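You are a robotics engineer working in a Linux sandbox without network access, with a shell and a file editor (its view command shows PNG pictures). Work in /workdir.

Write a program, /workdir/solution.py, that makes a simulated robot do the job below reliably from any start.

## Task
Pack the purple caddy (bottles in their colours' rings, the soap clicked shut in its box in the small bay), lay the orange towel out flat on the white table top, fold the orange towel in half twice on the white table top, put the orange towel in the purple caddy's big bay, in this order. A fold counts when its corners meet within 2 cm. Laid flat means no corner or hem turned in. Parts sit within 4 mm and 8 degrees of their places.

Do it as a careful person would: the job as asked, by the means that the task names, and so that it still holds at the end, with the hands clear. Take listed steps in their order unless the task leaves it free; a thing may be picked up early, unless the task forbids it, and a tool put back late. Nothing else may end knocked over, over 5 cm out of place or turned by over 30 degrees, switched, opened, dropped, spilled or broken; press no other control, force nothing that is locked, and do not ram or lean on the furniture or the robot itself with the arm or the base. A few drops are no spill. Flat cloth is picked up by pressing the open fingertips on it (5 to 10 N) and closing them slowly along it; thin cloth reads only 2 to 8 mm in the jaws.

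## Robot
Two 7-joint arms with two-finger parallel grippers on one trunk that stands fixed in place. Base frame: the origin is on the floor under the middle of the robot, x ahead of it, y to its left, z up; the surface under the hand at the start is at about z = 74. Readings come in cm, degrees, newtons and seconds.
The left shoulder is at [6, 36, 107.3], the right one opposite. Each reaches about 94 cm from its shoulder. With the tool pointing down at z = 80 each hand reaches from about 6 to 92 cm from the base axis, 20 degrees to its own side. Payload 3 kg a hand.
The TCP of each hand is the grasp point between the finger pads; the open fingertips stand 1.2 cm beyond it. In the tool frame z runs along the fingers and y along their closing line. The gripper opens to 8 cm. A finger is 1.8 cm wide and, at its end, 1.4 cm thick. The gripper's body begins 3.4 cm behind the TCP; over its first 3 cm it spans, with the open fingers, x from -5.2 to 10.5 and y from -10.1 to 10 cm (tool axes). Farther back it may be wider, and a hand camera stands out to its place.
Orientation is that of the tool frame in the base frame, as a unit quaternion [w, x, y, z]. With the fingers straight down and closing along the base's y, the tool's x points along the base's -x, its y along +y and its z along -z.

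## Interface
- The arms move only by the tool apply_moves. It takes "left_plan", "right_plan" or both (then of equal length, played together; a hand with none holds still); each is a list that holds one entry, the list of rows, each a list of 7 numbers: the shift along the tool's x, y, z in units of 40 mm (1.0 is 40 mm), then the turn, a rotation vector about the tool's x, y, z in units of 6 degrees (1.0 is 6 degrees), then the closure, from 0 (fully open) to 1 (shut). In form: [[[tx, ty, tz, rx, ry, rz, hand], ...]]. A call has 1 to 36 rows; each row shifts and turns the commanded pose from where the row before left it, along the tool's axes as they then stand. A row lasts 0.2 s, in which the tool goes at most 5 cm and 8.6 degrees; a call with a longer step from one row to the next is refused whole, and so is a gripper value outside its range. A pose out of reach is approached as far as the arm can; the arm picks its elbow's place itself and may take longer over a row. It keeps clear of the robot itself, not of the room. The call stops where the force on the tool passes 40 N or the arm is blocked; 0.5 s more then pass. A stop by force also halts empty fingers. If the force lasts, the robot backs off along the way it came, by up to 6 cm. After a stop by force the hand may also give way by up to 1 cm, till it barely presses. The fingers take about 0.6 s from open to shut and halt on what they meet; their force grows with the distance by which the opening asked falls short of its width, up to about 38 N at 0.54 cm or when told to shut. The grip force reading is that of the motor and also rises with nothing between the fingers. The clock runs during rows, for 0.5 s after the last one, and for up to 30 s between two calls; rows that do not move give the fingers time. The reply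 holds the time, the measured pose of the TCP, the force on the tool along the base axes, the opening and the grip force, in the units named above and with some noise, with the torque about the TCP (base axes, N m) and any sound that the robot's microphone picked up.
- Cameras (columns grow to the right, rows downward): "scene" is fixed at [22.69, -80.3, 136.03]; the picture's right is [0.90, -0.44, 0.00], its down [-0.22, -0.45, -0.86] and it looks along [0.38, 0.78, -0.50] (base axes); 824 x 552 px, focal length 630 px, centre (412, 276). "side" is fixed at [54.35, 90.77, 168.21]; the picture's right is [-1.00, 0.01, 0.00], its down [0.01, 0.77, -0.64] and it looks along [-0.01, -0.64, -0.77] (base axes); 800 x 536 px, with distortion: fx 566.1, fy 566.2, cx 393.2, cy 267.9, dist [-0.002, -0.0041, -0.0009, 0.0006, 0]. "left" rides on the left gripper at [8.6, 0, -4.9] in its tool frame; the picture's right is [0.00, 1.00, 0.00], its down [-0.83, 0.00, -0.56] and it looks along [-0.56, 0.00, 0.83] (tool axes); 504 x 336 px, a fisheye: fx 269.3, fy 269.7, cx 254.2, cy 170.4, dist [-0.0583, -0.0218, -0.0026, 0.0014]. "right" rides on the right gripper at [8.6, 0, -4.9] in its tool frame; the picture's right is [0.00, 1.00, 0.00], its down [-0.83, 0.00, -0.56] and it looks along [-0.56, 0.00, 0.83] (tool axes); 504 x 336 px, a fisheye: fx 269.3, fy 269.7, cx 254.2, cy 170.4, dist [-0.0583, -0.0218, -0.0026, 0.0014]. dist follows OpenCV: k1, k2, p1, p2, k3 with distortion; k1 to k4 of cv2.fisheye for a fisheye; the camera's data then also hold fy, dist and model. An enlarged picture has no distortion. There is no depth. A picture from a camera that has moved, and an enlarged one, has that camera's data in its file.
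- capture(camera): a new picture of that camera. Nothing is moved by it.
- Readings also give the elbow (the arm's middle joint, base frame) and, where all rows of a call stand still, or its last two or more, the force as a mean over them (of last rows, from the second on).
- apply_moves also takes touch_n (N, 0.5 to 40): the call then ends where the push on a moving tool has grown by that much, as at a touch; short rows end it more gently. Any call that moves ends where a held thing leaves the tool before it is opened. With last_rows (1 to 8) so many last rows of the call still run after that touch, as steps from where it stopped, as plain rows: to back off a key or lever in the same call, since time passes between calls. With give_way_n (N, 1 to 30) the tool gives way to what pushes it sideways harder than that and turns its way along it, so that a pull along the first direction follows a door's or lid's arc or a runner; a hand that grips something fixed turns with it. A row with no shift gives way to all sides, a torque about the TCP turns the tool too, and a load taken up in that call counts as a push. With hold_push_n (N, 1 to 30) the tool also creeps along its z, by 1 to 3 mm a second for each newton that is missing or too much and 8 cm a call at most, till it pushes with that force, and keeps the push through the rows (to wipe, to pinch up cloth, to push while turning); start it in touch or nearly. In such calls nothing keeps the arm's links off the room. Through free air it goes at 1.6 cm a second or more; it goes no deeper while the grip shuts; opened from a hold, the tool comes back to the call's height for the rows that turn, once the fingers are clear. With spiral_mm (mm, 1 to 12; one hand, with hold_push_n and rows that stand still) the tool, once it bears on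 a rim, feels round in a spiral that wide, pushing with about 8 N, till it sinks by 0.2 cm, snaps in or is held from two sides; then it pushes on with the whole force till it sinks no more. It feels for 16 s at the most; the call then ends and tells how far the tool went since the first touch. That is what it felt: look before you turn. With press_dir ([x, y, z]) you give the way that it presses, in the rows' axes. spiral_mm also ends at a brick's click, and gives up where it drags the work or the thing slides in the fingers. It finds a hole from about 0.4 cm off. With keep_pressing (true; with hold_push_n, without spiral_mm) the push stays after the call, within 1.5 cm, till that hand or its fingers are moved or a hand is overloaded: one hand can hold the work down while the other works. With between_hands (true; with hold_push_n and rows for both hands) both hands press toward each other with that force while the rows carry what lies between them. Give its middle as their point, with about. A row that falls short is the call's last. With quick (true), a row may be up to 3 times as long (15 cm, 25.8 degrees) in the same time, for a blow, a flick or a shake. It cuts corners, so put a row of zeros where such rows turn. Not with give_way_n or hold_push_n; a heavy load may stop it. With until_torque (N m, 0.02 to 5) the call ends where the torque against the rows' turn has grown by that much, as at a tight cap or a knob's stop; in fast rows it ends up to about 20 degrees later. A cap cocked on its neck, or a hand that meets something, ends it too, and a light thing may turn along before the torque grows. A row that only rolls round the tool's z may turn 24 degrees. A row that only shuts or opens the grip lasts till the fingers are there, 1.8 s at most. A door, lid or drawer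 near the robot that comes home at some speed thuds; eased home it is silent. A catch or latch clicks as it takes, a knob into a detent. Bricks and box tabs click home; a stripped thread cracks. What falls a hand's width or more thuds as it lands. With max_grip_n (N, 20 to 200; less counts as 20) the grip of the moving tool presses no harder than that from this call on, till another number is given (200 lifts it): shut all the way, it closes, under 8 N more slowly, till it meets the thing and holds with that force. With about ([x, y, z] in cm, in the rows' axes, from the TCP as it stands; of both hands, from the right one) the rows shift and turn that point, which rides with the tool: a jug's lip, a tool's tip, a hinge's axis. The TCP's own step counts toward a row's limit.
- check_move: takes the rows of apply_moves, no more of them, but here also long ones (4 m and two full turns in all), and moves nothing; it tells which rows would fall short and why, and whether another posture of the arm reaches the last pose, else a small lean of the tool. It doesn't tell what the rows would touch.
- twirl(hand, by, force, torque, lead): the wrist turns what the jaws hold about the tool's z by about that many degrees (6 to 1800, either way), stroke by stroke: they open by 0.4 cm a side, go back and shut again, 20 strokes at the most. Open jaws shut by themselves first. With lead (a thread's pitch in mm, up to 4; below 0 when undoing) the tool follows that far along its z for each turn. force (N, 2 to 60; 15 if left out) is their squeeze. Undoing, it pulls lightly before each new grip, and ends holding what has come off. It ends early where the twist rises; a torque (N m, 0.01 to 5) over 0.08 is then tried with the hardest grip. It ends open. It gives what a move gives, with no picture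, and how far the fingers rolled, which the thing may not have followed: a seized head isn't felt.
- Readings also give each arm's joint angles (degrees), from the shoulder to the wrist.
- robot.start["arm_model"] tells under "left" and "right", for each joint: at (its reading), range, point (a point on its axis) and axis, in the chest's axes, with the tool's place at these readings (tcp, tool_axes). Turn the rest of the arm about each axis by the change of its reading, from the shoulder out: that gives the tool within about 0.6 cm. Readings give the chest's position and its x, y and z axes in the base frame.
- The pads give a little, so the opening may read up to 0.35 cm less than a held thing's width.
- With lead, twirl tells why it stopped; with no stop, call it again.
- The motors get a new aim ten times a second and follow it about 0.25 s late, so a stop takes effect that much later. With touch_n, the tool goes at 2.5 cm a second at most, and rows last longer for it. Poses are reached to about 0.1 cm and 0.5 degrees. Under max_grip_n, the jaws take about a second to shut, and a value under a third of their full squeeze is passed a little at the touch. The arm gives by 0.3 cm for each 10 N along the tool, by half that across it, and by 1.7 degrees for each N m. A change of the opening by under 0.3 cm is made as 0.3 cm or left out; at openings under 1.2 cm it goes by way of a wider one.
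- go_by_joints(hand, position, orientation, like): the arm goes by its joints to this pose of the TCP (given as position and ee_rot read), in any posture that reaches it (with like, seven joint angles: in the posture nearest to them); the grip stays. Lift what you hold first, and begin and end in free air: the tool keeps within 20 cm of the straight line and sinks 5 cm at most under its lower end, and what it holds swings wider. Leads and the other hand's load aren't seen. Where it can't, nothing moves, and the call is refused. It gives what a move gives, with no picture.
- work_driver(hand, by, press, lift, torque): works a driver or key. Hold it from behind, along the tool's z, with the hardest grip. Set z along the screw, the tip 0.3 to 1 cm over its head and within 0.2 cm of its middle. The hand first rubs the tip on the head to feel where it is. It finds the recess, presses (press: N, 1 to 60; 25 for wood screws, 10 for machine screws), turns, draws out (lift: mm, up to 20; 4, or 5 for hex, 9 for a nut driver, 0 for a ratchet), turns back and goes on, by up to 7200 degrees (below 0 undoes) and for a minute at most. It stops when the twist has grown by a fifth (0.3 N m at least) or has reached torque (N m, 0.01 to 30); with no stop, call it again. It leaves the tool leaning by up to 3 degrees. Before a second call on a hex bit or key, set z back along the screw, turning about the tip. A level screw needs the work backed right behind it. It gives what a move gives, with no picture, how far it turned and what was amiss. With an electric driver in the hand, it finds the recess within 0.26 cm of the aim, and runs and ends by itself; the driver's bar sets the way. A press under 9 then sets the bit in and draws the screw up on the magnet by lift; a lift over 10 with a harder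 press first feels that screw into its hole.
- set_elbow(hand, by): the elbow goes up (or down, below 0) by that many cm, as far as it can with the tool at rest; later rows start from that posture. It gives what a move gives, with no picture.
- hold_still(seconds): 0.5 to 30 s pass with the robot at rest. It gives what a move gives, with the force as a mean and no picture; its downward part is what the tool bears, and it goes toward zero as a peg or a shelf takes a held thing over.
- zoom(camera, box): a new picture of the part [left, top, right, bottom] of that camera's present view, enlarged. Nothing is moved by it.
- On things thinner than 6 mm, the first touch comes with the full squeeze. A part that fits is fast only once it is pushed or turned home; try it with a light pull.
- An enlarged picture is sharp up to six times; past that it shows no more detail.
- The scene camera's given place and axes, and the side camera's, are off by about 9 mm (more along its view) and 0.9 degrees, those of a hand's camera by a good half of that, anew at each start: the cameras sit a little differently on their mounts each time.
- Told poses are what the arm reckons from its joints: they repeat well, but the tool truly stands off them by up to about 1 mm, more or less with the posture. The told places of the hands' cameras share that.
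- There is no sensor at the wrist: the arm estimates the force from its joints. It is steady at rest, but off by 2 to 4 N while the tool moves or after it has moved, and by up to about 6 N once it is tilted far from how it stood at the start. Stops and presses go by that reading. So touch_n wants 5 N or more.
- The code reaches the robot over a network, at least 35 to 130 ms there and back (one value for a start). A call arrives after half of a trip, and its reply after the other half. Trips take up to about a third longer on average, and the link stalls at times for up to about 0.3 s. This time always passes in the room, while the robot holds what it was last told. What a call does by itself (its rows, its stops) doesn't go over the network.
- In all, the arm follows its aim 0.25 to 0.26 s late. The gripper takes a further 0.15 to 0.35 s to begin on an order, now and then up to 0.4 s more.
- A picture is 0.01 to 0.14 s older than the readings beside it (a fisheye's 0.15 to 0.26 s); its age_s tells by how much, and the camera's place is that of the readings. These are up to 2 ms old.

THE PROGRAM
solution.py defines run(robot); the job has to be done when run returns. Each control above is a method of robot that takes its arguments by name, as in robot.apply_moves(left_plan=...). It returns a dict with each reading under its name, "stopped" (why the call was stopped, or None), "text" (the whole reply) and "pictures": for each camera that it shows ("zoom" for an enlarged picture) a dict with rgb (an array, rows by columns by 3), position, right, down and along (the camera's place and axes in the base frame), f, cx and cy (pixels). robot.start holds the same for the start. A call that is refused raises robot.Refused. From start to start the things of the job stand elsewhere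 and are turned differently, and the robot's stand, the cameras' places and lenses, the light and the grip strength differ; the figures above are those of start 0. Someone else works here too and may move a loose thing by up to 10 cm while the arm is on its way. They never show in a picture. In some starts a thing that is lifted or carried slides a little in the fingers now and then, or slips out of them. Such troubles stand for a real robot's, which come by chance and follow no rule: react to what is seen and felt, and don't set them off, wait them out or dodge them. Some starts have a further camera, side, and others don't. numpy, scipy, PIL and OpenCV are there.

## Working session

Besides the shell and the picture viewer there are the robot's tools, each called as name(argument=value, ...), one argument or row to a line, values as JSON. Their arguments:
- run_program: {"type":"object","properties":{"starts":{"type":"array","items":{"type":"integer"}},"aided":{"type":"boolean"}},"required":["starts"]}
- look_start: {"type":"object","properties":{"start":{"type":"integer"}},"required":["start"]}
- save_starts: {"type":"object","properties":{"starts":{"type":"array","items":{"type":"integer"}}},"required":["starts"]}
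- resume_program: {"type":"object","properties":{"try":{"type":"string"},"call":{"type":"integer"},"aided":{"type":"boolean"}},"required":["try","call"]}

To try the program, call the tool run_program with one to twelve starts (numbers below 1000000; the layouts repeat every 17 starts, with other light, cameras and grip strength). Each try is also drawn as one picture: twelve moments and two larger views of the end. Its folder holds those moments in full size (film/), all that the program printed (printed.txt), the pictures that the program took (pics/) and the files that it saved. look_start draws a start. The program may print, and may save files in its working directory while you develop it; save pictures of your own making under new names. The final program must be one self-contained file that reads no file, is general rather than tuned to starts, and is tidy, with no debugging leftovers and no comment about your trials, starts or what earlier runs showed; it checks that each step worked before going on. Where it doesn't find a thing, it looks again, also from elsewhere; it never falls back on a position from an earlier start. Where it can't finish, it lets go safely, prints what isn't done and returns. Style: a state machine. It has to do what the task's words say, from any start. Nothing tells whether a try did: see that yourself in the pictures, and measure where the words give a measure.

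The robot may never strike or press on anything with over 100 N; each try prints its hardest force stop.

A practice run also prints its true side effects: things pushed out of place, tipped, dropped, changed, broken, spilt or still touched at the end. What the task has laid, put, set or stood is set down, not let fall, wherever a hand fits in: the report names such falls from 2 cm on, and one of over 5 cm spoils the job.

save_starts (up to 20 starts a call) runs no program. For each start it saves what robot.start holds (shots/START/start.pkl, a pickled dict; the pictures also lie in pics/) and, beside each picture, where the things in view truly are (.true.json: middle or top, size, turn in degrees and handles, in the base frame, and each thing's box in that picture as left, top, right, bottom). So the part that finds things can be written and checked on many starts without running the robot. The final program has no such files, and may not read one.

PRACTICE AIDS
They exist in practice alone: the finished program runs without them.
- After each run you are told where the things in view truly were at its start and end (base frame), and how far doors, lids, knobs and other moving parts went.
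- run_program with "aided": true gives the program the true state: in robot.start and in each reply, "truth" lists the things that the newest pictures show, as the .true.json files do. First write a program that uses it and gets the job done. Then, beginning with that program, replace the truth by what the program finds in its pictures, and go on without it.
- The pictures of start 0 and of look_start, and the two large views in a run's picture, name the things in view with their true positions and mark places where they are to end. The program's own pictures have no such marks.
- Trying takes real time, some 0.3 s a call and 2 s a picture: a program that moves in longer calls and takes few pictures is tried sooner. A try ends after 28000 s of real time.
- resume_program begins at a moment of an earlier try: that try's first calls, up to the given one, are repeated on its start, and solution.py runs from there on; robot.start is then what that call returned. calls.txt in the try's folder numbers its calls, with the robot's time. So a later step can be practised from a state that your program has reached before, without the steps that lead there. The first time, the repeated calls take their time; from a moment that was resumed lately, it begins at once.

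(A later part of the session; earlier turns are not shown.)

```bash
cd /workdir; cat dev/things.py dev/plan.py
```

```text
# ------------------------------------------------------------ rigid things

def solid(*slices):
    """Points round a body given as rounded rectangles: height, from x, to x, half width, corner radius."""
    arcs = direction(np.arange(7.5, 360.0, 15.0)).T
    return np.concatenate([np.column_stack([np.where(arcs[:, 0] > 0, x1 - r, x0 + r) + r * arcs[:, 0],
                                            np.sign(arcs[:, 1]) * (half - r) + r * arcs[:, 1],
                                            np.full(len(arcs), z)]) for z, x0, x1, half, r in slices])


def even(*slices):
    """A solid whose slices lie evenly round its axis: height, half length, half width, corner radius."""
    return solid(*[(z, -length, length, width, r) for z, length, width, r in slices])


def turned(*slices):
    """A round solid: height, radius."""
    return even(*[(z, r, r, r) for z, r in slices])


@dataclass(frozen=True, eq=False)
class Thing:
    """A rigid thing and how it lies. Its origin is the middle of its foot, its x runs along it."""
    name: str
    colour: str
    body: np.ndarray                 # points round the part that has this colour
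    hold: float = 0.0                # the TCP's height over the foot when it is gripped
    cap: np.ndarray = None           # points round a part of another colour
    gap: float = 0.7                 # how far apart the patches of its colour may lie
    p: np.ndarray = field(default_factory=lambda: UP * TABLE_Z)
    R: np.ndarray = field(default_factory=lambda: np.eye(3))

    def place(self, points):
        return np.asarray(points, float) @ self.R.T + self.p

    @property
    def points(self):
        return self.place(self.body)

    @property
    def hull(self):
        return self.points if self.cap is None else self.place(np.vstack([self.body, self.cap]))

    @property
    def size(self):
        return np.append(np.ptp(self.body[:, :2], axis=0), self.body[:, 2].max())

    @property
    def centre(self):
        return self.place(UP * self.size[2] / 2)

    @property
    def yaw(self):
        return heading(self.R[:, 0])

    @property
    def round(self):
        return abs(self.size[0] - self.size[1]) < 0.1

    @property
    def upright(self):
        return self.R[2, 2] > 0.999

    def standing(self, p, yaw):
        return replace(self, p=np.array(p, float), R=turn_z(yaw))

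    def on_table(self):
        return self.standing(at(self.centre, TABLE_Z), self.yaw)

    def lying(self, centre, yaw):
        """The thing on its side with its top toward that heading."""
        R = turn_z(yaw) @ turn([0.0, 90.0, 0.0])
        return replace(self, p=centre - R[:, 2] * self.size[2] / 2, R=R)

    def nudged(self, twist):
        """The thing shifted by twist[:3] and turned about its centre by twist[3:]."""
        spin, centre = turn(twist[3:]), self.centre
        return replace(self, p=centre + twist[:3] + spin @ (self.p - centre), R=spin @ self.R)


BOTTLE_BODY = turned((0.0, 1.8), (0.3, 1.97), (7.75, 1.97), (8.6, 1.6))
BOTTLE_CAP = turned((8.6, 1.25), (11.0, 1.25))
BOTTLE_LABEL = 5.7           # a height at which the pale label covers the bottle
BOTTLES = [Thing(colour + " bottle", colour, BOTTLE_BODY, 10.45, BOTTLE_CAP, 4.5) for colour in ("red", "green")]
SOAP = Thing("soap", "yellow", even((0.0, 2.55, 1.5, 0.6), (0.66, 3.27, 1.78, 0.86),
                                    (2.87, 3.27, 1.78, 0.86), (3.4, 2.9, 1.2, 0.25)), 3.25)
BOX = Thing("soap box", "pink", even((0.0, 3.94, 2.32, 0.58), (3.6, 4.03, 2.46, 0.64)), 3.0)
LID = Thing("lid", "pink", even((0.0, 4.27, 2.79, 0.68), (2.31, 4.27, 2.79, 0.68), (2.6, 4.12, 2.5, 0.6)), 2.2)
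SOAP_SEAT, LID_SEAT = 1.2, 3.2       # heights of the soap and of the shut lid over the box's foot
SOAP_IN_BOX = SOAP.body + UP * SOAP_SEAT
SHUT_BOX = replace(BOX, body=np.vstack([BOX.body, LID.body + UP * LID_SEAT]), hold=4.5)
BOX_IN_BAY = replace(SHUT_BOX, body=LID.body + UP * LID_SEAT, cap=BOX.body)       # only its lid shows whole
CADDY = Thing("caddy", "purple", solid((0.0, -19.6, 19.7, 11.14, 0.72), (3.04, -19.88, 19.99, 11.43, 1.2),
                                       (5.8, -12.42, 18.26, 11.49, 0.05), (5.8, 19.4, 19.93, 10.44, 0.05)), gap=8.0)
CADDY_PARTS = [solid((3.14, -20.0, -12.75, 11.5, 1.0)), solid((0.5, -12.75, 20.0, 11.5, 1.0)),
               solid((5.8, 19.4, 19.8, 11.5, 0.05))] + [
    solid((5.8, -12.75, 19.8, 0.2, 0.05)) + [0.0, y, 0.0] for y in (-11.35, 11.35)]
RING_RADIUS, RING_HEIGHT = 2.3, 2.35
RING = turned((0.0, 2.48), (RING_HEIGHT, 2.48))
RING_PLACES = np.array([[-16.38, -1.87, 0.5], [-16.37, -8.02, 0.5]])
SMALL_BAY, BIG_BAY = np.array([-16.4, 6.25, 0.5]), np.array([3.4, 0.0, 0.5])
BIG_BAY_SIZE = np.array([32.4, 22.2])

ANY_WAY = np.diag([1.0, 1.0, 1.0, 10.0, 10.0, 10.0])
ON_TABLE = ANY_WAY[:, [0, 1, 5]]         # the ways that a standing thing moves


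def outlines(view, thing, reach, hiders=()):
    """The outlines of the patches in the thing's colour within reach of where it should show, nearest first."""
    if not view.project(thing.points)[1].any():
        return []
    distance, radius = norm(view.p - thing.centre), norm(thing.size) / 2
    chart = Chart.facing(view, thing.centre, min(1.25 * radius + reach, 2.5 * distance))
    for other in hiders:
        if view.project(other.hull)[1].any():
            chart.seen &= ~chart.grown(chart.inside(chart.cast(other.hull)), 0.3)
    expected = chart.inside(chart.cast(thing.points))
    chart.seen &= chart.grown(expected, reach)
    parts = chart.parts(chart.mask(thing.colour, 0.0), thing.gap, 0.08 * expected.sum() * chart.cell ** 2)
    parts.sort(key=lambda part: -(part & expected).sum())
    found = [Outline(chart, part, None if thing.cap is None else thing.place(thing.cap)) for part in parts]
    return [outline for outline in found if len(outline.normals) >= 8]


def shown_share(view, thing):
    """How much of the place where the thing's upper part should show has its colour."""
    upper = thing.points[thing.body[:, 2] > 0.8 * thing.size[2]]
    if not view.project(upper.mean(axis=0))[1]:
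        return 0.0
    chart = Chart.facing(view, thing.centre, norm(thing.size))
    face = chart.inside(chart.cast(upper)) & chart.seen
    if thing.round:
        face &= ~chart.inside(chart.cast(thing.place(thing.cap)))
    return float(chart.mask(thing.colour, 0.0)[face].sum() / max(face.sum(), 1))


def robust_fit(misfit, start):
    rough = least_squares(misfit, start, loss="soft_l1", f_scale=0.15, max_nfev=15)
    return least_squares(misfit, rough.x, loss="cauchy", f_scale=0.1, max_nfev=10)


def fitted(thing, seen, ways=ON_TABLE):
    """The thing moved in these ways to where it fits the outlines best, and the mean misfit that is left."""
    def misfit(amounts):
        points = thing.nudged(ways @ amounts).points
        return np.concatenate([outline.misfit(points) for outline in seen] + [0.02 * amounts])
    fit = robust_fit(misfit, np.zeros(ways.shape[1]))
    return thing.nudged(ways @ fit.x), float(np.minimum(abs(fit.fun[:-len(fit.x)]), 0.6).mean())


def fitted_any_way_round(thing, seen):
    turns = (0.0,) if thing.round else (0.0, 60.0, 120.0)
    return min((fitted(thing.nudged(np.r_[np.zeros(5), angle]), seen) for angle in turns), key=lambda fit: fit[1])


def fitted_however_it_lies(make, centre, views, hiders):
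    """The thing near that point in any pose that these views agree on, or None."""
    guesses = [make.standing(at(centre, TABLE_Z), yaw) for yaw in (0.0, 60.0, 120.0)]
    if make.round:
        guesses = [make.lying(at(centre, TABLE_Z + 2.0), yaw) for yaw in (0.0, 60.0, 120.0)] + guesses[:1]

    def refitted(thing, reach):
        seen = [outline for view in views for outline in outlines(view, thing, reach, hiders)[:1]]
        return fitted(thing, seen, ANY_WAY) if len(seen) > 1 else (thing, np.inf)
    thing, _ = min((refitted(guess, 7.0) for guess in guesses), key=lambda fit: fit[1])
    if make.round:
        axis = thing.R[:, 2]
        labelled, plain = (np.mean([saturation_at(view, thing, height) for view in views])
                           for height in (BOTTLE_LABEL, thing.size[2] - BOTTLE_LABEL))
        axis = axis * np.sign(axis[2] if abs(axis[2]) > 0.8 else plain - labelled)
        R = turn_z(heading(axis)) @ turn([0.0, np.degrees(np.arccos(axis[2].clip(-1.0, 1.0))), 0.0])
        thing = replace(thing, p=thing.centre - axis * thing.size[2] / 2, R=R)
    thing, misfit = refitted(thing, 2.0)
    log('   free fit', thing.name, thing.centre, thing.R[:, 2], misfit)  # DBG
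    if thing.R[2, 2] > 0.98 and abs(thing.p[2] - TABLE_Z) < 0.4:
        thing = thing.on_table()
    return thing if misfit < 0.13 else None


def saturation_at(view, bottle, height):
    """How strong the colour is on the side of the bottle that faces the camera."""
    axis, point = bottle.R[:, 2], bottle.place(UP * height)
    facing = unit(np.cross(axis, np.cross(view.p - point, axis)))
    chart = Chart.facing(view, point + facing * bottle.size[0] / 2, 0.6)
    return float(np.median(chart.saturation))


def calibrated(sightings):
    """The mount of one camera and the things' poses, fitted together to the outlines that it took of them."""
    things = list(sightings)
    views = {outline.view for seen in sightings.values() for outline in seen}

    def moved(values):
        return [thing.nudged(ON_TABLE @ amounts) for thing, amounts in zip(things, values[6:].reshape(-1, 3))]

    def misfit(values):
        for view in views:
            view.remount(values[:6])
        points = [thing.points for thing in moved(values)]
        return np.concatenate([outline.misfit(body) for thing, body in zip(things, points)
                               for outline in sightings[thing]] + [0.2 * values[:6], 0.02 * values[6:]])
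    fit = robust_fit(misfit, np.zeros(6 + 3 * len(things)))
    left = misfit(fit.x)[:-len(fit.x)]
    return fit.x[:6], moved(fit.x), float(np.minimum(abs(left), 0.6).mean())


def unevenness(view, thing):
    """How much the brightness varies across the thing: a hollow shows more than a smooth top."""
    chart = Chart.facing(view, thing.centre, norm(thing.size))
    face = ~chart.grown(~chart.inside(chart.cast(thing.points)), 0.6) & chart.seen
    shade = np.log(cv2.GaussianBlur(chart.brightness, (0, 0), 0.15 / chart.cell) + 5.0)
    return float(np.hypot(*np.gradient(shade, chart.cell))[face].mean()) if face.any() else 0.0


def table_edge(charts, axis, side, low, high):
    """Where the bright table top ends beyond the rectangle low..high, along one axis and to one side."""
    grid = np.moveaxis(charts[0].xy, axis, 0)[::side]
    places, beside = grid[2:-2, 0, axis], grid[0, :, 1 - axis]
    abreast = (beside > low[1 - axis]) & (beside < high[1 - axis])
    shades = [np.where(chart.seen & (chart.saturation < 0.45), np.log(chart.brightness + 5.0), np.nan)
              for chart in charts]
    shades = np.hstack([np.moveaxis(shade, axis, 0)[::side, abreast] for shade in shades])
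    steps = shades[:-4] - shades[4:]
    start = high[axis] if side > 0 else low[axis]
    known = (np.isfinite(steps).sum(axis=1) * charts[0].cell > 15.0) & (side * places > side * start)
    if not known.any():
        return start
    places, drop = places[known], np.nanmedian(steps[known], axis=1)
    edges = np.flatnonzero((drop > 0.2) & (drop >= ndimage.maximum_filter1d(drop, 7)))
    return float(places[edges[0]] if len(edges) else places[-1])


def table_round(views, caddy):
    """The near right and the far left corner of the table top that the caddy stands on."""
    low, high = caddy.points[:, :2].min(axis=0) - 2.0, caddy.points[:, :2].max(axis=0) + 2.0
    charts = [Chart(view, low - [20.0, 5.0], high + [35.0, 85.0], 0.3) for view in views]
    high[1] = table_edge(charts, 1, 1, low, high)
    return (np.array([table_edge(charts, 0, -1, low, high), low[1]]),
            np.array([table_edge(charts, 0, 1, low, high), high[1]]))


def candidates(views, makes, low, high, hiders=()):
    """Where things of one colour stand between two corners, best first, each with the view that shows it."""
    found, area = [], makes[0].size[0] * makes[0].size[1]
    for view in views:
        chart = Chart(view, low - 6.0, high + 6.0, 0.3, UP * (TABLE_Z + makes[0].size[2] / 2))
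        for other in hiders:
            chart.seen &= ~chart.grown(chart.inside(chart.cast(other.hull)), 0.5)
        for part in chart.parts(chart.mask(makes[0].colour), min(makes[0].gap, 4.5), 0.3 * area)[:4]:
            for make in makes:
                guess = make.standing(at(chart.xy[part].mean(axis=0), TABLE_Z), 0.0)
                for outline in outlines(view, guess, 0.3 * norm(make.size) + 2.0, hiders)[:1]:
                    thing, misfit = fitted_any_way_round(guess, [outline])
                    misfit /= outline.weight * (1.0 + norm(make.size) / 40.0)
                    if misfit < 0.2 and outline.whole > 0.3 and (thing.p[:2] > low).all() and (thing.p[:2] < high).all():
                        found.append((misfit + 0.3 * (1.0 - outline.whole), thing, view))
    best = []
    for _, thing, view in sorted(found, key=lambda entry: entry[0]):
        if all(norm(thing.p - other.p) > 4.5 for other, _ in best):
            best.append((thing, view))
    return best


def ring_at(view, colour, expected, reach):
    """The middle of the ring's top within reach of that point, and how much of the ring shows."""
    chart = Chart(view, expected[:2] - reach - 3.0, expected[:2] + reach + 3.0, 0.05, UP * expected[2])
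    radius = np.hypot(*np.mgrid[-2.8:2.81:0.05, -2.8:2.81:0.05])
    circle = np.exp(-((radius - RING_RADIUS) / 0.15) ** 2)
    mask = chart.mask(colour, 0.05).astype(np.float32)
    share, strength = (cv2.filter2D(image, -1, circle / circle.sum(), borderType=cv2.BORDER_CONSTANT)
                       for image in (mask, mask * np.sqrt(chart.brightness)))
    peak = np.unravel_index(strength.argmax(), strength.shape)
    return at(chart.xy[peak], expected[2]), float(share[peak])


# ---------------------------------------------------------------- planning

def lattice(*axes):
    return np.stack(np.meshgrid(*axes, indexing="ij"), axis=-1).reshape(-1, len(axes))


HAND_BODY = np.vstack([lattice([-3.4, 0.0, 3.4], np.linspace(-10.3, 10.3, 13), [-3.4]),
                       lattice(np.linspace(-5.4, 10.7, 10), [-2.0, 0.0, 2.0], [-3.4]),
                       lattice([-5.5, 0.0, 5.5], [-5.5, 0.0, 5.5], [-9.0, -15.0, -21.0, -27.0])])


def hand_points(pose, opening):
    """Points over the hand and the wrist."""
    fingers = [lattice([-0.9, 0.9], [side * (opening / 2 + y) for side in (-1, 1) for y in (0.0, thick)], [z])
               for z, thick in ((TIP, FINGER), (-1.0, 2.0), (-3.0, 3.0))]
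    return np.vstack([HAND_BODY] + fingers) @ pose.R.T + pose.p


class Obstacles:
    """Upright prisms round the given clouds of points, the table under them and the room to its left."""

    def __init__(self, clouds, left_edge):
        self.extents = np.array([(cloud[:, :2] @ BEARINGS).max(axis=0) for cloud in clouds])
        self.tops = np.array([cloud[:, 2].max() for cloud in clouds])
        self.left_edge = left_edge

    def beside(self, points):
        """How far each point is from each prism, as seen from above."""
        return ((points[:, :2] @ BEARINGS)[:, None] - self.extents).max(axis=2)

    def ground(self, points, radius):
        """The greatest height of anything within that radius of each point."""
        return np.where(self.beside(points) < radius, self.tops, TABLE_Z).max(axis=1)

    def clearance(self, points):
        gap = np.maximum(self.beside(points), points[:, 2:] - self.tops).min()
        return min(gap, points[:, 2].min() - TABLE_Z + 0.6, self.left_edge + 3.5 - points[:, 1].max())


PITCHES = (0.0, -10.0, 10.0, -20.0, 20.0, -30.0, 30.0, -40.0)
RIGHTING_PITCHES = (0.0, -20.0, 20.0, -40.0, -70.0, -80.0)
PLAY_TO_TAKE, PLAY_TO_LEAVE = 1.7, 1.1       # how much wider than a thing the jaws are opened


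def grip_width(thing, pose):
    """How wide the thing is between the fingers of a hand in this pose."""
    part = thing.cap if (pose.p - thing.p) @ thing.R[:, 2] > thing.size[2] else thing.body
    return np.ptp(part[:, 1])


def holds(hand, thing, pitch):
    """The poses of the tool round the thing that have this pitch against its axis."""
    point = thing.place(UP * (thing.hold if abs(pitch) < 45.0 else 6.0))
    for spin in np.arange(0.0, 360.0, 15.0 if thing.round else 180.0):
        R = thing.R @ turn_z(spin) @ turn([0.0, -pitch, 0.0]) @ FINGERS_DOWN
        inward = unit(R[:2, 2]) @ unit((SHOULDER[hand] - point)[:2])
        if abs(R[2, 1]) < 0.55 and R[2, 2] < (-0.1 if inward > 0.6 else -0.7):
            yield unwound(hand, Pose.of(point, R))


def best_hold(hand, thing, pitch, play, obstacles):
    """The best pose of the hand round the thing with that pitch and its score, which is below zero if there is none."""
    best = (-1.0, None)
    for pose in holds(hand, thing, pitch):
        reach = min(reach_margin(hand, pose), reach_margin(hand, pose.at_height(92.0)), 4.0)
        if reach > 0.0:
            room = min(obstacles.clearance(hand_points(pose, grip_width(thing, pose) + play)) - 0.2, 1.5)
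            score = min(reach, 9.0 * room) + 0.1 * (reach + room)
            score = max(score - 0.002 * abs(wrist_roll(hand, pose)[0]) - 5.0 * abs(pose.R[2, 1]), 0.01)
            if room > 0.0 and score > best[0]:
                best = (score, pose)
    return best


@dataclass(frozen=True)
class Transfer:
    """How one hand takes a thing and sets it down as `goal`."""
    hand: str
    take: Pose
    put: Pose
    goal: Thing
    score: float


def best_transfer(thing, goal, round_thing, round_goal, pitches=PITCHES):
    """The best way for one hand to bring the thing to its goal, or None."""
    options = []
    for hand in HANDS:
        for pitch in pitches:
            takes, take = best_hold(hand, thing, pitch, PLAY_TO_TAKE, round_thing)
            puts, put = best_hold(hand, goal, pitch, PLAY_TO_LEAVE, round_goal) if takes > 0 else (-1.0, None)
            if puts > 0:
                score = min(takes, puts) + 0.1 * (takes + puts) - 0.06 * min(norm(take.lean), norm(put.lean))
                options.append(Transfer(hand, take, put, goal, score))
    return max(options, key=lambda option: option.score, default=None)


def arc(hand, start, end, count=6):
    """Poses from start to end that keep their distance from the shoulder."""
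    start, end = unwound(hand, start), unwound(hand, end)
    spokes = [(pose.p - SHOULDER[hand])[:2] for pose in (start, end)]
    poses = []
    for s in np.linspace(0.0, 1.0, count + 1):
        pose = start.toward(end, s)
        spoke = direction(np.interp(s, [0, 1], [heading(v) for v in spokes])) * np.interp(s, [0, 1], [norm(v) for v in spokes])
        poses.append(replace(pose, p=at(SHOULDER[hand][:2] + spoke, pose.p[2])))
    return poses


def cheapest_way(places, tolls, start, end):
    """The smoothed way over a grid of places from start to end on which length and tolls come to the least."""
    steps = np.hypot(*np.mgrid[-1:2, -1:2])
    first, last = (np.unravel_index(np.linalg.norm(places - xy, axis=2).argmin(), tolls.shape) for xy in (start, end))
    left = np.full(tolls.shape, 1e6)
    for _ in range(2 * sum(tolls.shape)):
        left[last] = 0.0
        left = np.minimum(left, ndimage.grey_erosion(left, structure=-steps, mode="nearest") + tolls)
    left, cells = np.pad(left, 1, constant_values=1e6), [first]
    while cells[-1] != last:
        i, j = cells[-1]
        ahead = np.where(steps > 0, left[i:i + 3, j:j + 3] + steps, np.inf)
        cells.append(tuple(np.add((i - 1, j - 1), np.unravel_index(ahead.argmin(), (3, 3)))))
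    way = np.array([start] + [places[cell] for cell in cells[1:-1]] + [end])
    way[1:-1] = ndimage.gaussian_filter1d(way, 1.0, axis=0, mode="nearest")[1:-1]
    return way


@dataclass(frozen=True)
class Load:
    """A thing in a hand, kept in the tool's frame."""
    thing: Thing

    @staticmethod
    def of(thing, pose):
        return Load(replace(thing, p=pose.R.T @ (thing.p - pose.p), R=pose.R.T @ thing.R))

    def at(self, pose):
        return replace(self.thing, p=pose.R @ self.thing.p + pose.p, R=pose.R @ self.thing.R)

    def pose_for(self, goal, near):
        """The tool pose close to `near` in which the thing lies as the goal does, or as its like."""
        spin = heading(goal.R.T @ self.at(near).R[:, 0])
        R = goal.R @ turn_z(spin if goal.round else 180.0 * round(spin / 180.0)) @ self.thing.R.T
        return Pose.of(goal.p - R @ self.thing.p, R)
```

```bash
cd /workdir; cat dev/world.py dev/hands.py dev/survey.py
```

```text
# --------------------------------------------------------------- the table

HANDY = np.array([48.0, 0.0, TABLE_Z])       # both hands reach this part of the table with ease


class World:
    """Where the table and the things on it were last seen."""

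    def __init__(self):
        self.low, self.high = np.array([15.0, -90.0]), np.array([115.0, 90.0])
        self.caddy = None
        self.rings = {}               # colour: place in the caddy
        self.loose = {}               # name: thing that is not in its place yet
        self.packed = {}              # name: thing that is in the caddy
        self.towel = []               # clouds of points round the towel

    def goal(self, thing):
        """The thing as it is to stand in the end."""
        if thing.round:
            return thing.standing(self.caddy.place(self.rings[thing.colour]), 0.0)
        if thing.name == BOX.name:
            return thing.standing(self.caddy.place(SMALL_BAY), self.caddy.yaw + 90.0)
        box = self.loose[BOX.name]
        return thing.standing(box.place(UP * (SOAP_SEAT if thing.name == SOAP.name else LID_SEAT)), box.yaw)

    def things(self, *but):
        every = list(self.loose.values()) + [self.goal(thing) for thing in self.packed.values()]
        return [thing for thing in every if thing.name not in but]

    def lookalikes(self, thing):
        """What else has this thing's colour and is not right under or over it."""
        rings = [Thing("ring", colour, RING, p=self.caddy.place(place)) for colour, place in self.rings.items()]
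        return [other for other in self.things(thing.name) + rings
                if other.colour == thing.colour and norm((other.centre - thing.centre)[:2]) > 2.0]

    def obstacles(self, *but):
        clouds = [self.caddy.place(part) for part in CADDY_PARTS]
        for thing in self.things(*but):
            clouds += [thing.points] if thing.cap is None else [thing.points, thing.place(thing.cap)]
        return Obstacles(clouds + self.towel, self.high[1])

    def grid(self, cell):
        """Places all over the table, and how far each is from its edge."""
        x, y = (np.arange(low + cell, high - cell, cell) for low, high in zip(self.low, self.high))
        places = lattice(x, y).reshape(len(x), len(y), 2)
        return places, np.minimum(places - self.low, self.high - places).min(axis=2)

    def free_spots(self, thing, near):
        """Places on the table with room round them, those close to `near` first."""
        places, inside = self.grid(3.0)
        spots = places[inside > 7.0]
        gaps = self.obstacles(thing.name).beside(spots).min(axis=1).clip(max=10.0)
        cost = np.linalg.norm(spots - near[:2], axis=1) - 3.0 * gaps
        return [at(spots[k], TABLE_Z) for k in np.argsort(cost) if gaps[k] > thing.size[0] / 2 + 2.0]

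    def low_way(self, hand, thing, start, end):
        """A way for a carried thing that keeps off the table's edge and goes round what it would have to pass over."""
        places, inside = self.grid(2.0)
        ground = self.obstacles().ground(places.reshape(-1, 2), thing.size[0] / 2 + 2.5).reshape(inside.shape)
        spokes = places - SHOULDER[hand][:2]
        radius, across = np.linalg.norm(spokes, axis=2), -SIDE[hand] * np.degrees(np.arctan2(spokes[..., 1], spokes[..., 0]))
        strain = np.maximum.reduce([radius - 74.0, 29.0 - radius, across - 64.0, 0.0 * radius])
        return cheapest_way(places, 0.8 * (ground - TABLE_Z) + 0.3 * (8.0 - inside).clip(0.0) + 3.0 * strain, start, end)

    def transfer(self, thing, goal):
        """The next step toward the goal: all the way, or to a stop from where a hand can go on. None if there is none."""
        if not thing.upright:
            return self.righting(thing)
        into_box = thing.name in (SOAP.name, LID.name)
        round_thing, round_goal = self.obstacles(thing.name), self.obstacles(thing.name, BOX.name * into_box)
        direct = best_transfer(thing, goal, round_thing, round_goal, PITCHES[:5])
        if direct is not None and direct.score > 0.5:
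            return direct
        options = [] if direct is None else [(direct.score + 1.0, direct)]
        for spot in self.free_spots(thing, HANDY)[:24:2]:
            for yaw in (0.0,) if thing.round else (0.0, 90.0, 45.0, 135.0):
                stop = thing.standing(spot, yaw)
                second = best_transfer(stop, goal, round_thing, round_goal, PITCHES[:3])
                first = second and best_transfer(thing, stop, round_thing, round_thing)
                if first and norm(spot - thing.p) + abs(wrap(yaw - thing.yaw, 180.0)) * (not thing.round) > 5.0:
                    options.append((min(first.score, second.score) + 0.1 * (first.score + second.score), first))
            if options and max(score for score, _ in options) > 3.0:
                break
        return max(options, key=lambda option: option[0])[1] if options else None

    def can_take(self, thing):
        obstacles = self.obstacles(thing.name)
        return any(best_hold(hand, thing, pitch, PLAY_TO_TAKE, obstacles)[0] > 0.0
                   for hand in HANDS for pitch in (0.0, -20.0, 20.0))

    def righting(self, thing):
        """The step that stands a fallen thing up, or that first lays a bottle where there is room for that."""
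        obstacles = self.obstacles(thing.name)
        spots = self.free_spots(thing, (thing.centre + 2.0 * HANDY) / 3.0)[:120:4]
        stops = [(thing.standing(spot, thing.yaw), RIGHTING_PITCHES if thing.round else PITCHES) for spot in spots]
        if thing.round:
            stops += [(thing.lying(spot + UP * thing.size[0] / 2, yaw), (-90.0, 90.0))
                      for spot in spots[:6] for yaw in (180.0, 90.0, -90.0)]
        ways = (best_transfer(thing, stop, obstacles, obstacles, pitches) for stop, pitches in stops)
        return next((way for way in ways if way is not None and way.score > 0.5), None)

    def follow(self, view, name, reach, load=None):
        """Looks for a loose thing within reach of its last place and notes the new one; None if it is not seen."""
        thing = self.loose[name]
        hiders = self.lookalikes(thing) + ([load] if load else [])
        allowed = 0.27 if thing.p[2] > TABLE_Z + 0.3 else 0.17          # its colour shines on the walls of a bay
        for span in sorted({2.0, reach}):
            for outline in outlines(view, thing, span, hiders)[:2]:
                found, misfit = fitted(thing, [outline])
                if norm(found.p - thing.p) > 1.0 or misfit > 0.08:
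                    found, misfit = min((found, misfit), fitted_any_way_round(found, [outline]), key=lambda fit: fit[1])
                log('   follow', name, 'whole', outline.whole, 'misfit', misfit, 'moved', found.p - thing.p)  # DBG
                if misfit < allowed and outline.whole > (0.3 if norm(found.p - thing.p) < 1.0 else 0.9):
                    self.loose[name] = found
                    return found
        return None

    def off_place(self, thing, views, witnesses=1):
        """How far the thing is from its goal, where so many views have to show it. A ring leaves no play."""
        goal = self.goal(thing)
        log('   shown', thing.name, [shown_share(view, goal) for view in views])  # DBG
        if np.mean(sorted(shown_share(view, goal) for view in views)[-witnesses:]) < 0.72:
            return np.inf
        if thing.round:
            return 0.0
        seen = [outline for view in views for outline in outlines(view, goal, 2.0, self.lookalikes(goal))[:1]]
        found, misfit = fitted(goal, seen) if seen else (goal, np.inf)
        log('   placed', thing.name, [len(o.normals) for o in seen], misfit, found.p - goal.p, wrap(found.yaw - goal.yaw))  # DBG
        return np.inf if misfit > 0.25 or abs(wrap(found.yaw - goal.yaw, 180.0)) > 6.0 else norm(found.p - goal.p)


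# --------------------------------------------------------------- the hands

GATE = {h: Pose(np.array([30.0, 48.0 * SIDE[h], 110.0]), 10.0 * SIDE[h]) for h in HANDS}
PARK = {h: Pose(np.array([18.0, 70.0 * SIDE[h], 110.0]), 30.0 * SIDE[h]) for h in HANDS}
FREE_Z = 93.0                 # an empty hand passes over everything at this height
PACE = dict(step=2.5, swing=8.0)
GENTLE_PACE = dict(step=0.8, swing=2.5)          # the soap slides about in its box


class Hands:
    """Moves over the table, and taking and setting down rigid things."""

    def __init__(self, rig, world):
        self.rig, self.world = rig, world
        self.loads = {}               # hand: the thing that it holds

    def over_table(self, pose):
        """The nearest pose in which the hand can turn without passing the table's left edge."""
        return replace(pose, p=np.minimum(pose.p, [np.inf, self.world.high[1] - 9.0, np.inf]))

    def route(self, hand, goal):
        """Up, round and down to the goal."""
        start = self.rig.aim[hand]
        across = arc(hand, self.over_table(start), self.over_table(goal), 8)
        return [pose.at_height(max(pose.p[2], FREE_Z)) for pose in [start] + across + [goal]] + [goal]

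    def travel(self, hand, goal):
        rig = self.rig
        if self.parked(hand):
            rig.go({hand: GATE[hand]})
        if abs(rig.arms[hand].posture(rig.aim[hand]) - rig.joints(hand)).max() > 60.0:
            rig.go({hand: self.route(hand, self.home(hand))})
            rig.untwist(hand)
        rig.go({hand: self.route(hand, goal)})

    def home(self, hand):
        """A pose high over the table's near side in which the arm is at ease."""
        y = np.clip(self.rig.aim[hand].p[1], *sorted((SIDE[hand] * 5.0, SIDE[hand] * 45.0)))
        return Pose(np.array([45.0, min(y, self.world.high[1] - 18.0), 106.0]))

    def parked(self, hand):
        return norm(self.rig.aim[hand].p - PARK[hand].p) < 10.0

    def park(self, hand):
        if not self.parked(hand):
            self.travel(hand, GATE[hand])
            self.rig.go({hand: PARK[hand]})

    def take_turn(self, hand):
        self.park(OTHER[hand])

    def take(self, name, plan_for):
        """Grips the thing, following it if it has been moved; returns the transfer that it was taken for."""
        rig, world = self.rig, self.world
        for _ in range(5):
            thing = world.loose[name]
            plan = plan_for(thing)
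            hand, load = plan.hand, Load.of(thing, plan.take)
            log('take', name, hand, 'score', plan.score, plan.take.p, plan.take.yaw, plan.take.lean, '->', plan.put.p, plan.put.yaw, plan.put.lean)  # DBG
            self.take_turn(hand)
            rig.opening[hand] = FULL_OPENING
            self.travel(hand, plan.take.at_height(max(thing.hull[:, 2].max() + 6.5, 86.0)))
            found = world.follow(rig.look(hand), name, 12.0)
            report(rig, found, 'before the grip')  # DBG
            if found is None:
                raise Setback(f"the {name} is not where it was")
            in_place = norm(found.centre - thing.centre) < 1.0 and (thing.round or abs(wrap(found.yaw - thing.yaw, 180.0)) < 10.0)
            if in_place and self.grasp(hand, found, load.pose_for(found, plan.take)):
                self.loads[hand] = load
                del world.loose[name]
                return plan
            self.let_go(hand)
        raise Setback(f"the {name} does not let itself be taken")

    def grasp(self, hand, thing, pose):
        """Feels the open fingers down round the thing and shuts them; tells whether they hold it."""
        rig, width = self.rig, grip_width(thing, pose)
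        rig.opening[hand] = width + PLAY_TO_TAKE
        rig.go({hand: pose.at_height(thing.hull[:, 2].max() + TIP + 1.0)})
        if rig.move({hand: pose}, 0.5, touch_n=8.0):
            st(rig, 'MISS met something', [hand])  # DBG
            return False
        rig.settle(hand, pose)
        rig.grip({hand: 0.0})
        st(rig, 'gripped' if abs(rig.width(hand) - width) < 0.4 else 'MISS', [hand])  # DBG
        return abs(rig.width(hand) - width) < 0.4

    def check_grip(self, hand, width, name):
        if abs(self.rig.width(hand) - width) > 0.4:
            raise Setback(f"the jaws read {self.rig.width(hand):.1f} cm, not {width:.1f}, round the {name}")

    def carry(self, hand, goal, margin=1.8):
        """Lifts the load clear of all that is on its way and brings it to hover over the goal."""
        rig, load, width = self.rig, self.loads[hand], self.rig.width(hand)
        start, goal = rig.aim[hand], unwound(hand, goal)
        spin = goal.yaw - start.yaw
        ends = [self.over_table(pose) if abs(spin) > 15.0 else pose for pose in (start, goal)]
        way = self.world.low_way(hand, load.thing, ends[0].p[:2], ends[1].p[:2])
        shares = np.linspace(0.0, 1.0, max(len(way), 2 + int(abs(spin) / 7.0)))
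        way = np.array([np.interp(shares, np.linspace(0.0, 1.0, len(way)), column) for column in way.T]).T
        poses = [start] + [replace(start.spun(s * spin), p=at(xy, start.p[2])) for s, xy in zip(shares, way)] + [goal]
        poses = [start] + [a.toward(b, s) for a, b in zip(poses, poses[1:])
                           for s in np.linspace(0.0, 1.0, 2 + int(norm(b.p[:2] - a.p[:2]) / 3.0 + norm(b.lean - a.lean) / 8.0))[1:]]
        obstacles = self.world.obstacles()
        clouds = [np.vstack([hand_points(pose, width), load.at(pose).hull]) for pose in poses]
        height = margin + max(pose.p[2] + (obstacles.ground(cloud, 1.5) - cloud[:, 2]).max() for pose, cloud in zip(poses, clouds))
        log('   carry', len(poses), 'height', height - start.p[2])  # DBG
        pace = GENTLE_PACE if load.thing.name == BOX.name else PACE
        rig.go({hand: [pose.at_height(height) for pose in poses]}, **pace)
        self.check_grip(hand, width, load.thing.name)

    def lower(self, hand, pose, force=8.0, margin=1.8):
        """Carries the load over its place and feels it down; returns by how much it stayed too high."""
        rig, width = self.rig, self.rig.width(hand)
        self.carry(hand, pose, margin)
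        rig.settle(hand, pose.at_height(rig.aim[hand].p[2]))
        for _ in range(3):
            rig.move({hand: rig.aim[hand].at_height(pose.p[2] - 0.4)}, 0.3, touch_n=force)
            st(rig, 'lowered', [hand])  # DBG
            if rig.pose(hand).p[2] - pose.p[2] < 0.9:
                break
        self.check_grip(hand, width, self.loads[hand].thing.name)
        return rig.pose(hand).p[2] - pose.p[2]

    def release(self, hand):
        """Opens the fingers and draws them up; returns the thing where it was left."""
        rig = self.rig
        thing = self.loads.pop(hand).at(rig.pose(hand))
        rig.grip({hand: max(grip_width(thing, rig.pose(hand)), rig.width(hand)) + PLAY_TO_LEAVE})
        rig.go({hand: rig.aim[hand].at_height(max(thing.hull[:, 2].max() + 6.5, 86.0))}, 3.0)
        rig.opening[hand] = FULL_OPENING
        return thing

    def let_go(self, hand):
        """Sets down what the hand may still hold, on a free spot, and leaves the hand open and clear."""
        rig, world = self.rig, self.world
        if hand in self.loads:
            load = self.loads[hand]
            thing = load.at(rig.aim[hand])
            if rig.width(hand) > 1.5:
                spot = world.free_spots(thing, thing.centre)[0]
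                pose = load.pose_for(thing.on_table(), rig.aim[hand]) if thing.R[2, 2] > 0.8 else rig.aim[hand]
                pose = pose.moved(at(spot - thing.centre, TABLE_Z - load.at(pose).hull[:, 2].min()))
                self.lower(hand, pose, 6.0, 3.0)
            world.loose[thing.name] = self.release(hand)
        elif rig.aim[hand].p[2] < FREE_Z:
            rig.grip({hand: rig.width(hand) + 1.0})
            rig.go({hand: rig.aim[hand].at_height(FREE_Z)}, 3.0)
        rig.opening[hand] = FULL_OPENING

    def poke(self, thing):
        """Brings a hand over the thing; returns it and its pose with the fingertips on the thing's top."""
        obstacles, top = self.world.obstacles(thing.name), at(thing.centre, thing.hull[:, 2].max() + TIP)

        def ease(option):
            hand, pose = option
            room = min(reach_margin(hand, pose.raised(6.0)), obstacles.clearance(hand_points(pose, 1.0)), 1.5)
            return room - 0.5 * self.parked(hand) - 0.001 * abs(wrap(pose.yaw - self.rig.aim[hand].yaw))
        hand, pose = max(((hand, leaned_out(hand, top, thing.yaw + spin)) for hand in HANDS
                          for spin in np.arange(0.0, 360.0, 45.0)), key=lambda option: ease(option) - 0.1 * norm(option[1].lean))
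        self.take_turn(hand)
        if norm(self.rig.aim[hand].p - pose.p) > 8.0 or abs(wrap(pose.yaw - self.rig.aim[hand].yaw)) > 10.0:
            self.travel(hand, pose.raised(6.0))
        return hand, pose

    def drag(self, thing):
        """Draws a thing that is hemmed in toward free room, with the fingertips pressed on its top."""
        rig = self.rig
        pull = 5.0 * unit(at(self.world.free_spots(thing, (thing.centre + HANDY) / 2)[0] - thing.centre, 0.0))
        hand, pose = self.poke(thing)
        rig.opening[hand] = 1.0
        rig.go({hand: [pose.raised(5.0), pose.raised(2.0)]}, 1.0)
        if rig.move({hand: pose.raised(-2.0)}, 0.3, touch_n=6.0):
            rig.move({hand: [rig.aim[hand].raised(-0.1), rig.aim[hand].moved(pull - 0.1 * UP)]}, 0.4, touch_n=15.0)


# ------------------------------------------------------------- looking round

class Survey:
    """Finds the table and what is on it with the cameras on the hands."""

    def __init__(self, rig, world, hands):
        self.rig, self.world, self.hands = rig, world, hands
        self.vain_reviews = 0         # how often in a row a thing was not found again; a poorer fit will do then

    def overview(self, hand, x, y):
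        self.hands.travel(hand, Pose(np.array([x, y, 112.0]), 0.0, np.array([-12.0, 0.0])))
        return self.rig.look(hand)

    def sweep(self, hand, y):
        return [self.overview(hand, x, y) for x in (43.0, 63.0)]

    def find_caddy(self, views):
        """Notes the caddy, the way round that it stands and which ring is where."""
        world, best = self.world, 0.3
        for caddy, _ in candidates(views, [CADDY], world.low, world.high)[:2]:
            for flip in (0.0, 180.0):
                caddy = caddy.nudged(np.r_[np.zeros(5), flip])
                for places in (RING_PLACES, RING_PLACES[::-1]):
                    rings = {bottle.colour: place for bottle, place in zip(BOTTLES, places)}
                    shown = np.mean([max(ring_at(view, colour, caddy.place(place + UP * RING_HEIGHT), 2.0)[1]
                                         for view in views) for colour, place in rings.items()])
                    log('  caddy', caddy.p, caddy.yaw, 'rings', shown)  # DBG
                    if shown > best:
                        best, world.caddy, world.rings = shown, caddy, rings
        return world.caddy is not None

    def find_loose(self, views, makes):
        """Notes where these things stand; returns those that the views do not show."""
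        world = self.world
        for make in makes:
            world.loose.pop(make.name, None)
        for colour in {make.colour for make in makes}:
            wanted = [make for make in makes if make.colour == colour]
            found = candidates(views, wanted, world.low, world.high, world.lookalikes(wanted[0]))[:len(wanted)]
            if len(found) == len(wanted):
                found.sort(key=lambda entry: -unevenness(entry[1], entry[0]))
                log('  found', colour, [(thing.p, thing.yaw, unevenness(view, thing)) for thing, view in found])  # DBG
                for make, (thing, _) in zip(wanted, found):
                    world.loose[make.name] = make.standing(thing.p, thing.yaw)
        return [make for make in makes if make.name not in world.loose]

    def find_towel(self, views):
        """Notes the room that the towel takes up."""
        charts = [Chart(view, self.world.low, self.world.high, 0.4, UP * (TABLE_Z + 1.5)) for view in views]
        patches = [(chart, part) for chart in charts for part in chart.parts(chart.mask("orange"), 5.0, 60.0)[:1]]
        whole = [(chart, part) for chart, part in patches if not (chart.grown(part, 1.0) & ~chart.seen).any()]
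        if patches:
            border = np.vstack([chart.border(part) for chart, part in (whole[:1] or patches)])
            core = (border + border.mean(axis=0)) / 2
            self.world.towel = [np.array([at(xy, TABLE_Z + z) for xy in ring]) for ring, z in ((border, 4.5), (core, 9.5))]

    def circle(self, hand, middle):
        """Views of a place from three sides."""
        self.hands.take_turn(hand)
        spoke, views = middle[:2] - SHOULDER[hand][:2], []
        middle = SHOULDER[hand][:2] + unit(spoke) * np.clip(norm(spoke), 42.0, 66.0)
        for yaw, shift, z in ((75.0, -7.0, 96.0), (-85.0, 2.0, 102.0), (-170.0, -3.0, 95.0)):
            xy = np.minimum(middle + [0.0, shift], [np.inf, self.world.high[1] - 12.0])
            self.hands.travel(hand, Pose(at(xy, z), heading(spoke) + SIDE[hand] * yaw))
            views.append(self.rig.look(hand))
        return views

    def calibrate(self, hand, views, middle):
        """Views the place from several sides to learn how the camera sits on the hand; returns the things refitted."""
        world = self.world
        views += self.circle(hand, middle)
        things = [world.caddy] + list(world.loose.values())
        sightings = {thing: [outline for view in views for outline in outlines(view, thing, 3.0, world.lookalikes(thing))[:1]]
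                     for thing in things}
        self.rig.mounts[hand], things, misfit = calibrated({thing: seen for thing, seen in sightings.items() if seen})
        for view in views:
            view.remount(self.rig.mounts[hand])
        log('mount', hand, self.rig.mounts[hand], 'misfit', misfit, [len(s) for s in sightings.values()])  # DBG
        if misfit > 0.08:
            raise Setback(f"the views of the {hand} camera do not agree")
        return {thing.name: thing for thing in things}

    def first_look(self):
        rig, world = self.rig, self.world
        views, lane = {"right": []}, np.clip(rig.aim["right"].p[1] - 15.0, -55.0, -10.0)
        for y in (lane, lane - 20.0, lane - 40.0):
            views["right"] += self.sweep("right", max(y, -65.0))
            if self.find_caddy(views["right"]):
                break
        else:
            raise Setback("the caddy is not to be seen")
        world.high[1] = max(table_round([rig.look("left")] + views["right"], world.caddy)[1][1], world.caddy.p[1] + 56.0)
        views["left"] = self.sweep("left", min(rig.aim["left"].p[1] - 8.0, world.high[1] - 16.0))
        world.low, world.high = table_round(views["left"] + views["right"], world.caddy)
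        makes = BOTTLES + [SOAP, BOX, LID]
        if self.find_loose(views["left"] + views["right"], makes):
            self.search(makes)
        self.find_towel(views["right"] + views["left"])
        world.caddy = self.calibrate("right", views["right"], world.caddy.place([-10.0, 0.0, 0.0]))[CADDY.name]
        middle = np.mean([thing.p for thing in world.loose.values()], axis=0)
        found = self.calibrate("left", views["left"], middle)
        world.loose.update({name: thing for name, thing in found.items() if name in world.loose})
        world.low, world.high = table_round(views["left"] + views["right"], world.caddy)
        log('table', world.low - world.caddy.p[:2], world.high - world.caddy.p[:2], world.rings)  # DBG

    def search(self, makes):
        """Looks over the table, lane by lane, till all these things are found."""
        world, views = self.world, []
        for hand, y in (("left", world.high[1] - 20.0), ("right", world.caddy.p[1] + 22.0),
                        ("left", world.high[1] - 32.0), ("right", world.caddy.p[1])):
            self.hands.take_turn(hand)
            views += self.sweep(hand, y)
            missing = self.find_loose(views, makes)
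            if not missing:
                return
        raise Setback("not to be seen: " + ", ".join(make.name for make in missing))

    def both_lanes(self):
        """Views of the whole table."""
        views = []
        lanes = {"left": self.world.high[1] - 22.0, "right": self.world.caddy.p[1] + 14.0}
        for hand in sorted(HANDS, key=self.hands.parked):
            self.hands.take_turn(hand)
            views += self.sweep(hand, lanes[hand])
        return views

    def refit(self, thing, views, reach, slack=0.0):
        """The thing where these views agree that it stands, within reach of its last place; None if they don't."""
        hiders = self.world.lookalikes(thing)
        seen = [outline for view in views for outline in outlines(view, thing, reach, hiders)[:1]]
        found, misfit = fitted(thing, seen) if len(seen) > 1 else (None, np.inf)
        log('   refit', thing.name, len(seen), misfit, found and found.p - thing.p)  # DBG
        return found if misfit < 0.1 + slack + norm(thing.size) / 600.0 else None

    def stray(self, thing, views):
        """Looks for a thing that has left its place and may have fallen over."""
        world, patches = self.world, []
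        hiders = world.lookalikes(thing) + [world.goal(other) for other in world.packed.values()]
        for view in views:
            chart = Chart(view, world.low, world.high, 0.3, UP * (TABLE_Z + 2.0))
            for other in hiders:
                chart.seen &= ~chart.inside(chart.cast(other.hull))
            patches += [(part.sum(), chart.xy[part].mean(axis=0)) for part in chart.parts(chart.mask(thing.colour), 3.0, 6.0)[:3]]
        tried = []
        for _, centre in sorted(patches, key=lambda patch: -patch[0]):
            if len(tried) < 3 and all(norm(centre - other) > 6.0 for other in tried):
                tried.append(centre)
                hand = min(HANDS, key=lambda h: abs(norm(centre - SHOULDER[h][:2]) - 45.0))
                found = fitted_however_it_lies(thing, centre, self.circle(hand, centre), hiders)
                if found is not None:
                    return found
        raise Setback(f"the {thing.name} is not to be seen on the table")

    def inspect_caddy(self):
        """Views of the caddy's small bays."""
        return self.circle("right", self.world.caddy.place([-12.0, 0.0, 0.0]))

    def review(self):
        """Looks the table over again and notes where everything has come to lie."""
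        world, views = self.world, self.both_lanes()
        caddy = self.refit(world.caddy, views, 12.0)
        if caddy is None and self.find_caddy(views):
            caddy = self.refit(world.caddy, views, 3.0)
        if caddy is not None and norm(caddy.p - world.caddy.p) + abs(wrap(caddy.yaw - world.caddy.yaw)) / 3.0 > 0.6:
            world.caddy = caddy
        self.find_towel(views)
        if LID.name in world.loose:
            box = world.loose[BOX.name]
            shut = None if SOAP.name in world.loose else self.refit(SHUT_BOX.standing(box.p, box.yaw), views, 3.0)
            world.loose[BOX.name] = shut or replace(box, cap=SOAP_IN_BOX)
            if shut is not None:
                del world.loose[LID.name]
        strays = []
        for name in sorted(world.loose, key=lambda name: name != BOX.name):
            thing = world.loose[name]
            in_place = name != LID.name and world.off_place(thing, views) < 1.0
            found = world.goal(thing) if in_place else self.refit(thing.on_table(), views, 6.0, 0.08 * min(self.vain_reviews, 2))
            world.loose[name] = found or thing
            strays += [thing] * (found is None)
        self.vain_reviews += 1
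        for thing in strays:
            world.loose[thing.name] = self.stray(thing, views)
        self.vain_reviews = 0
```

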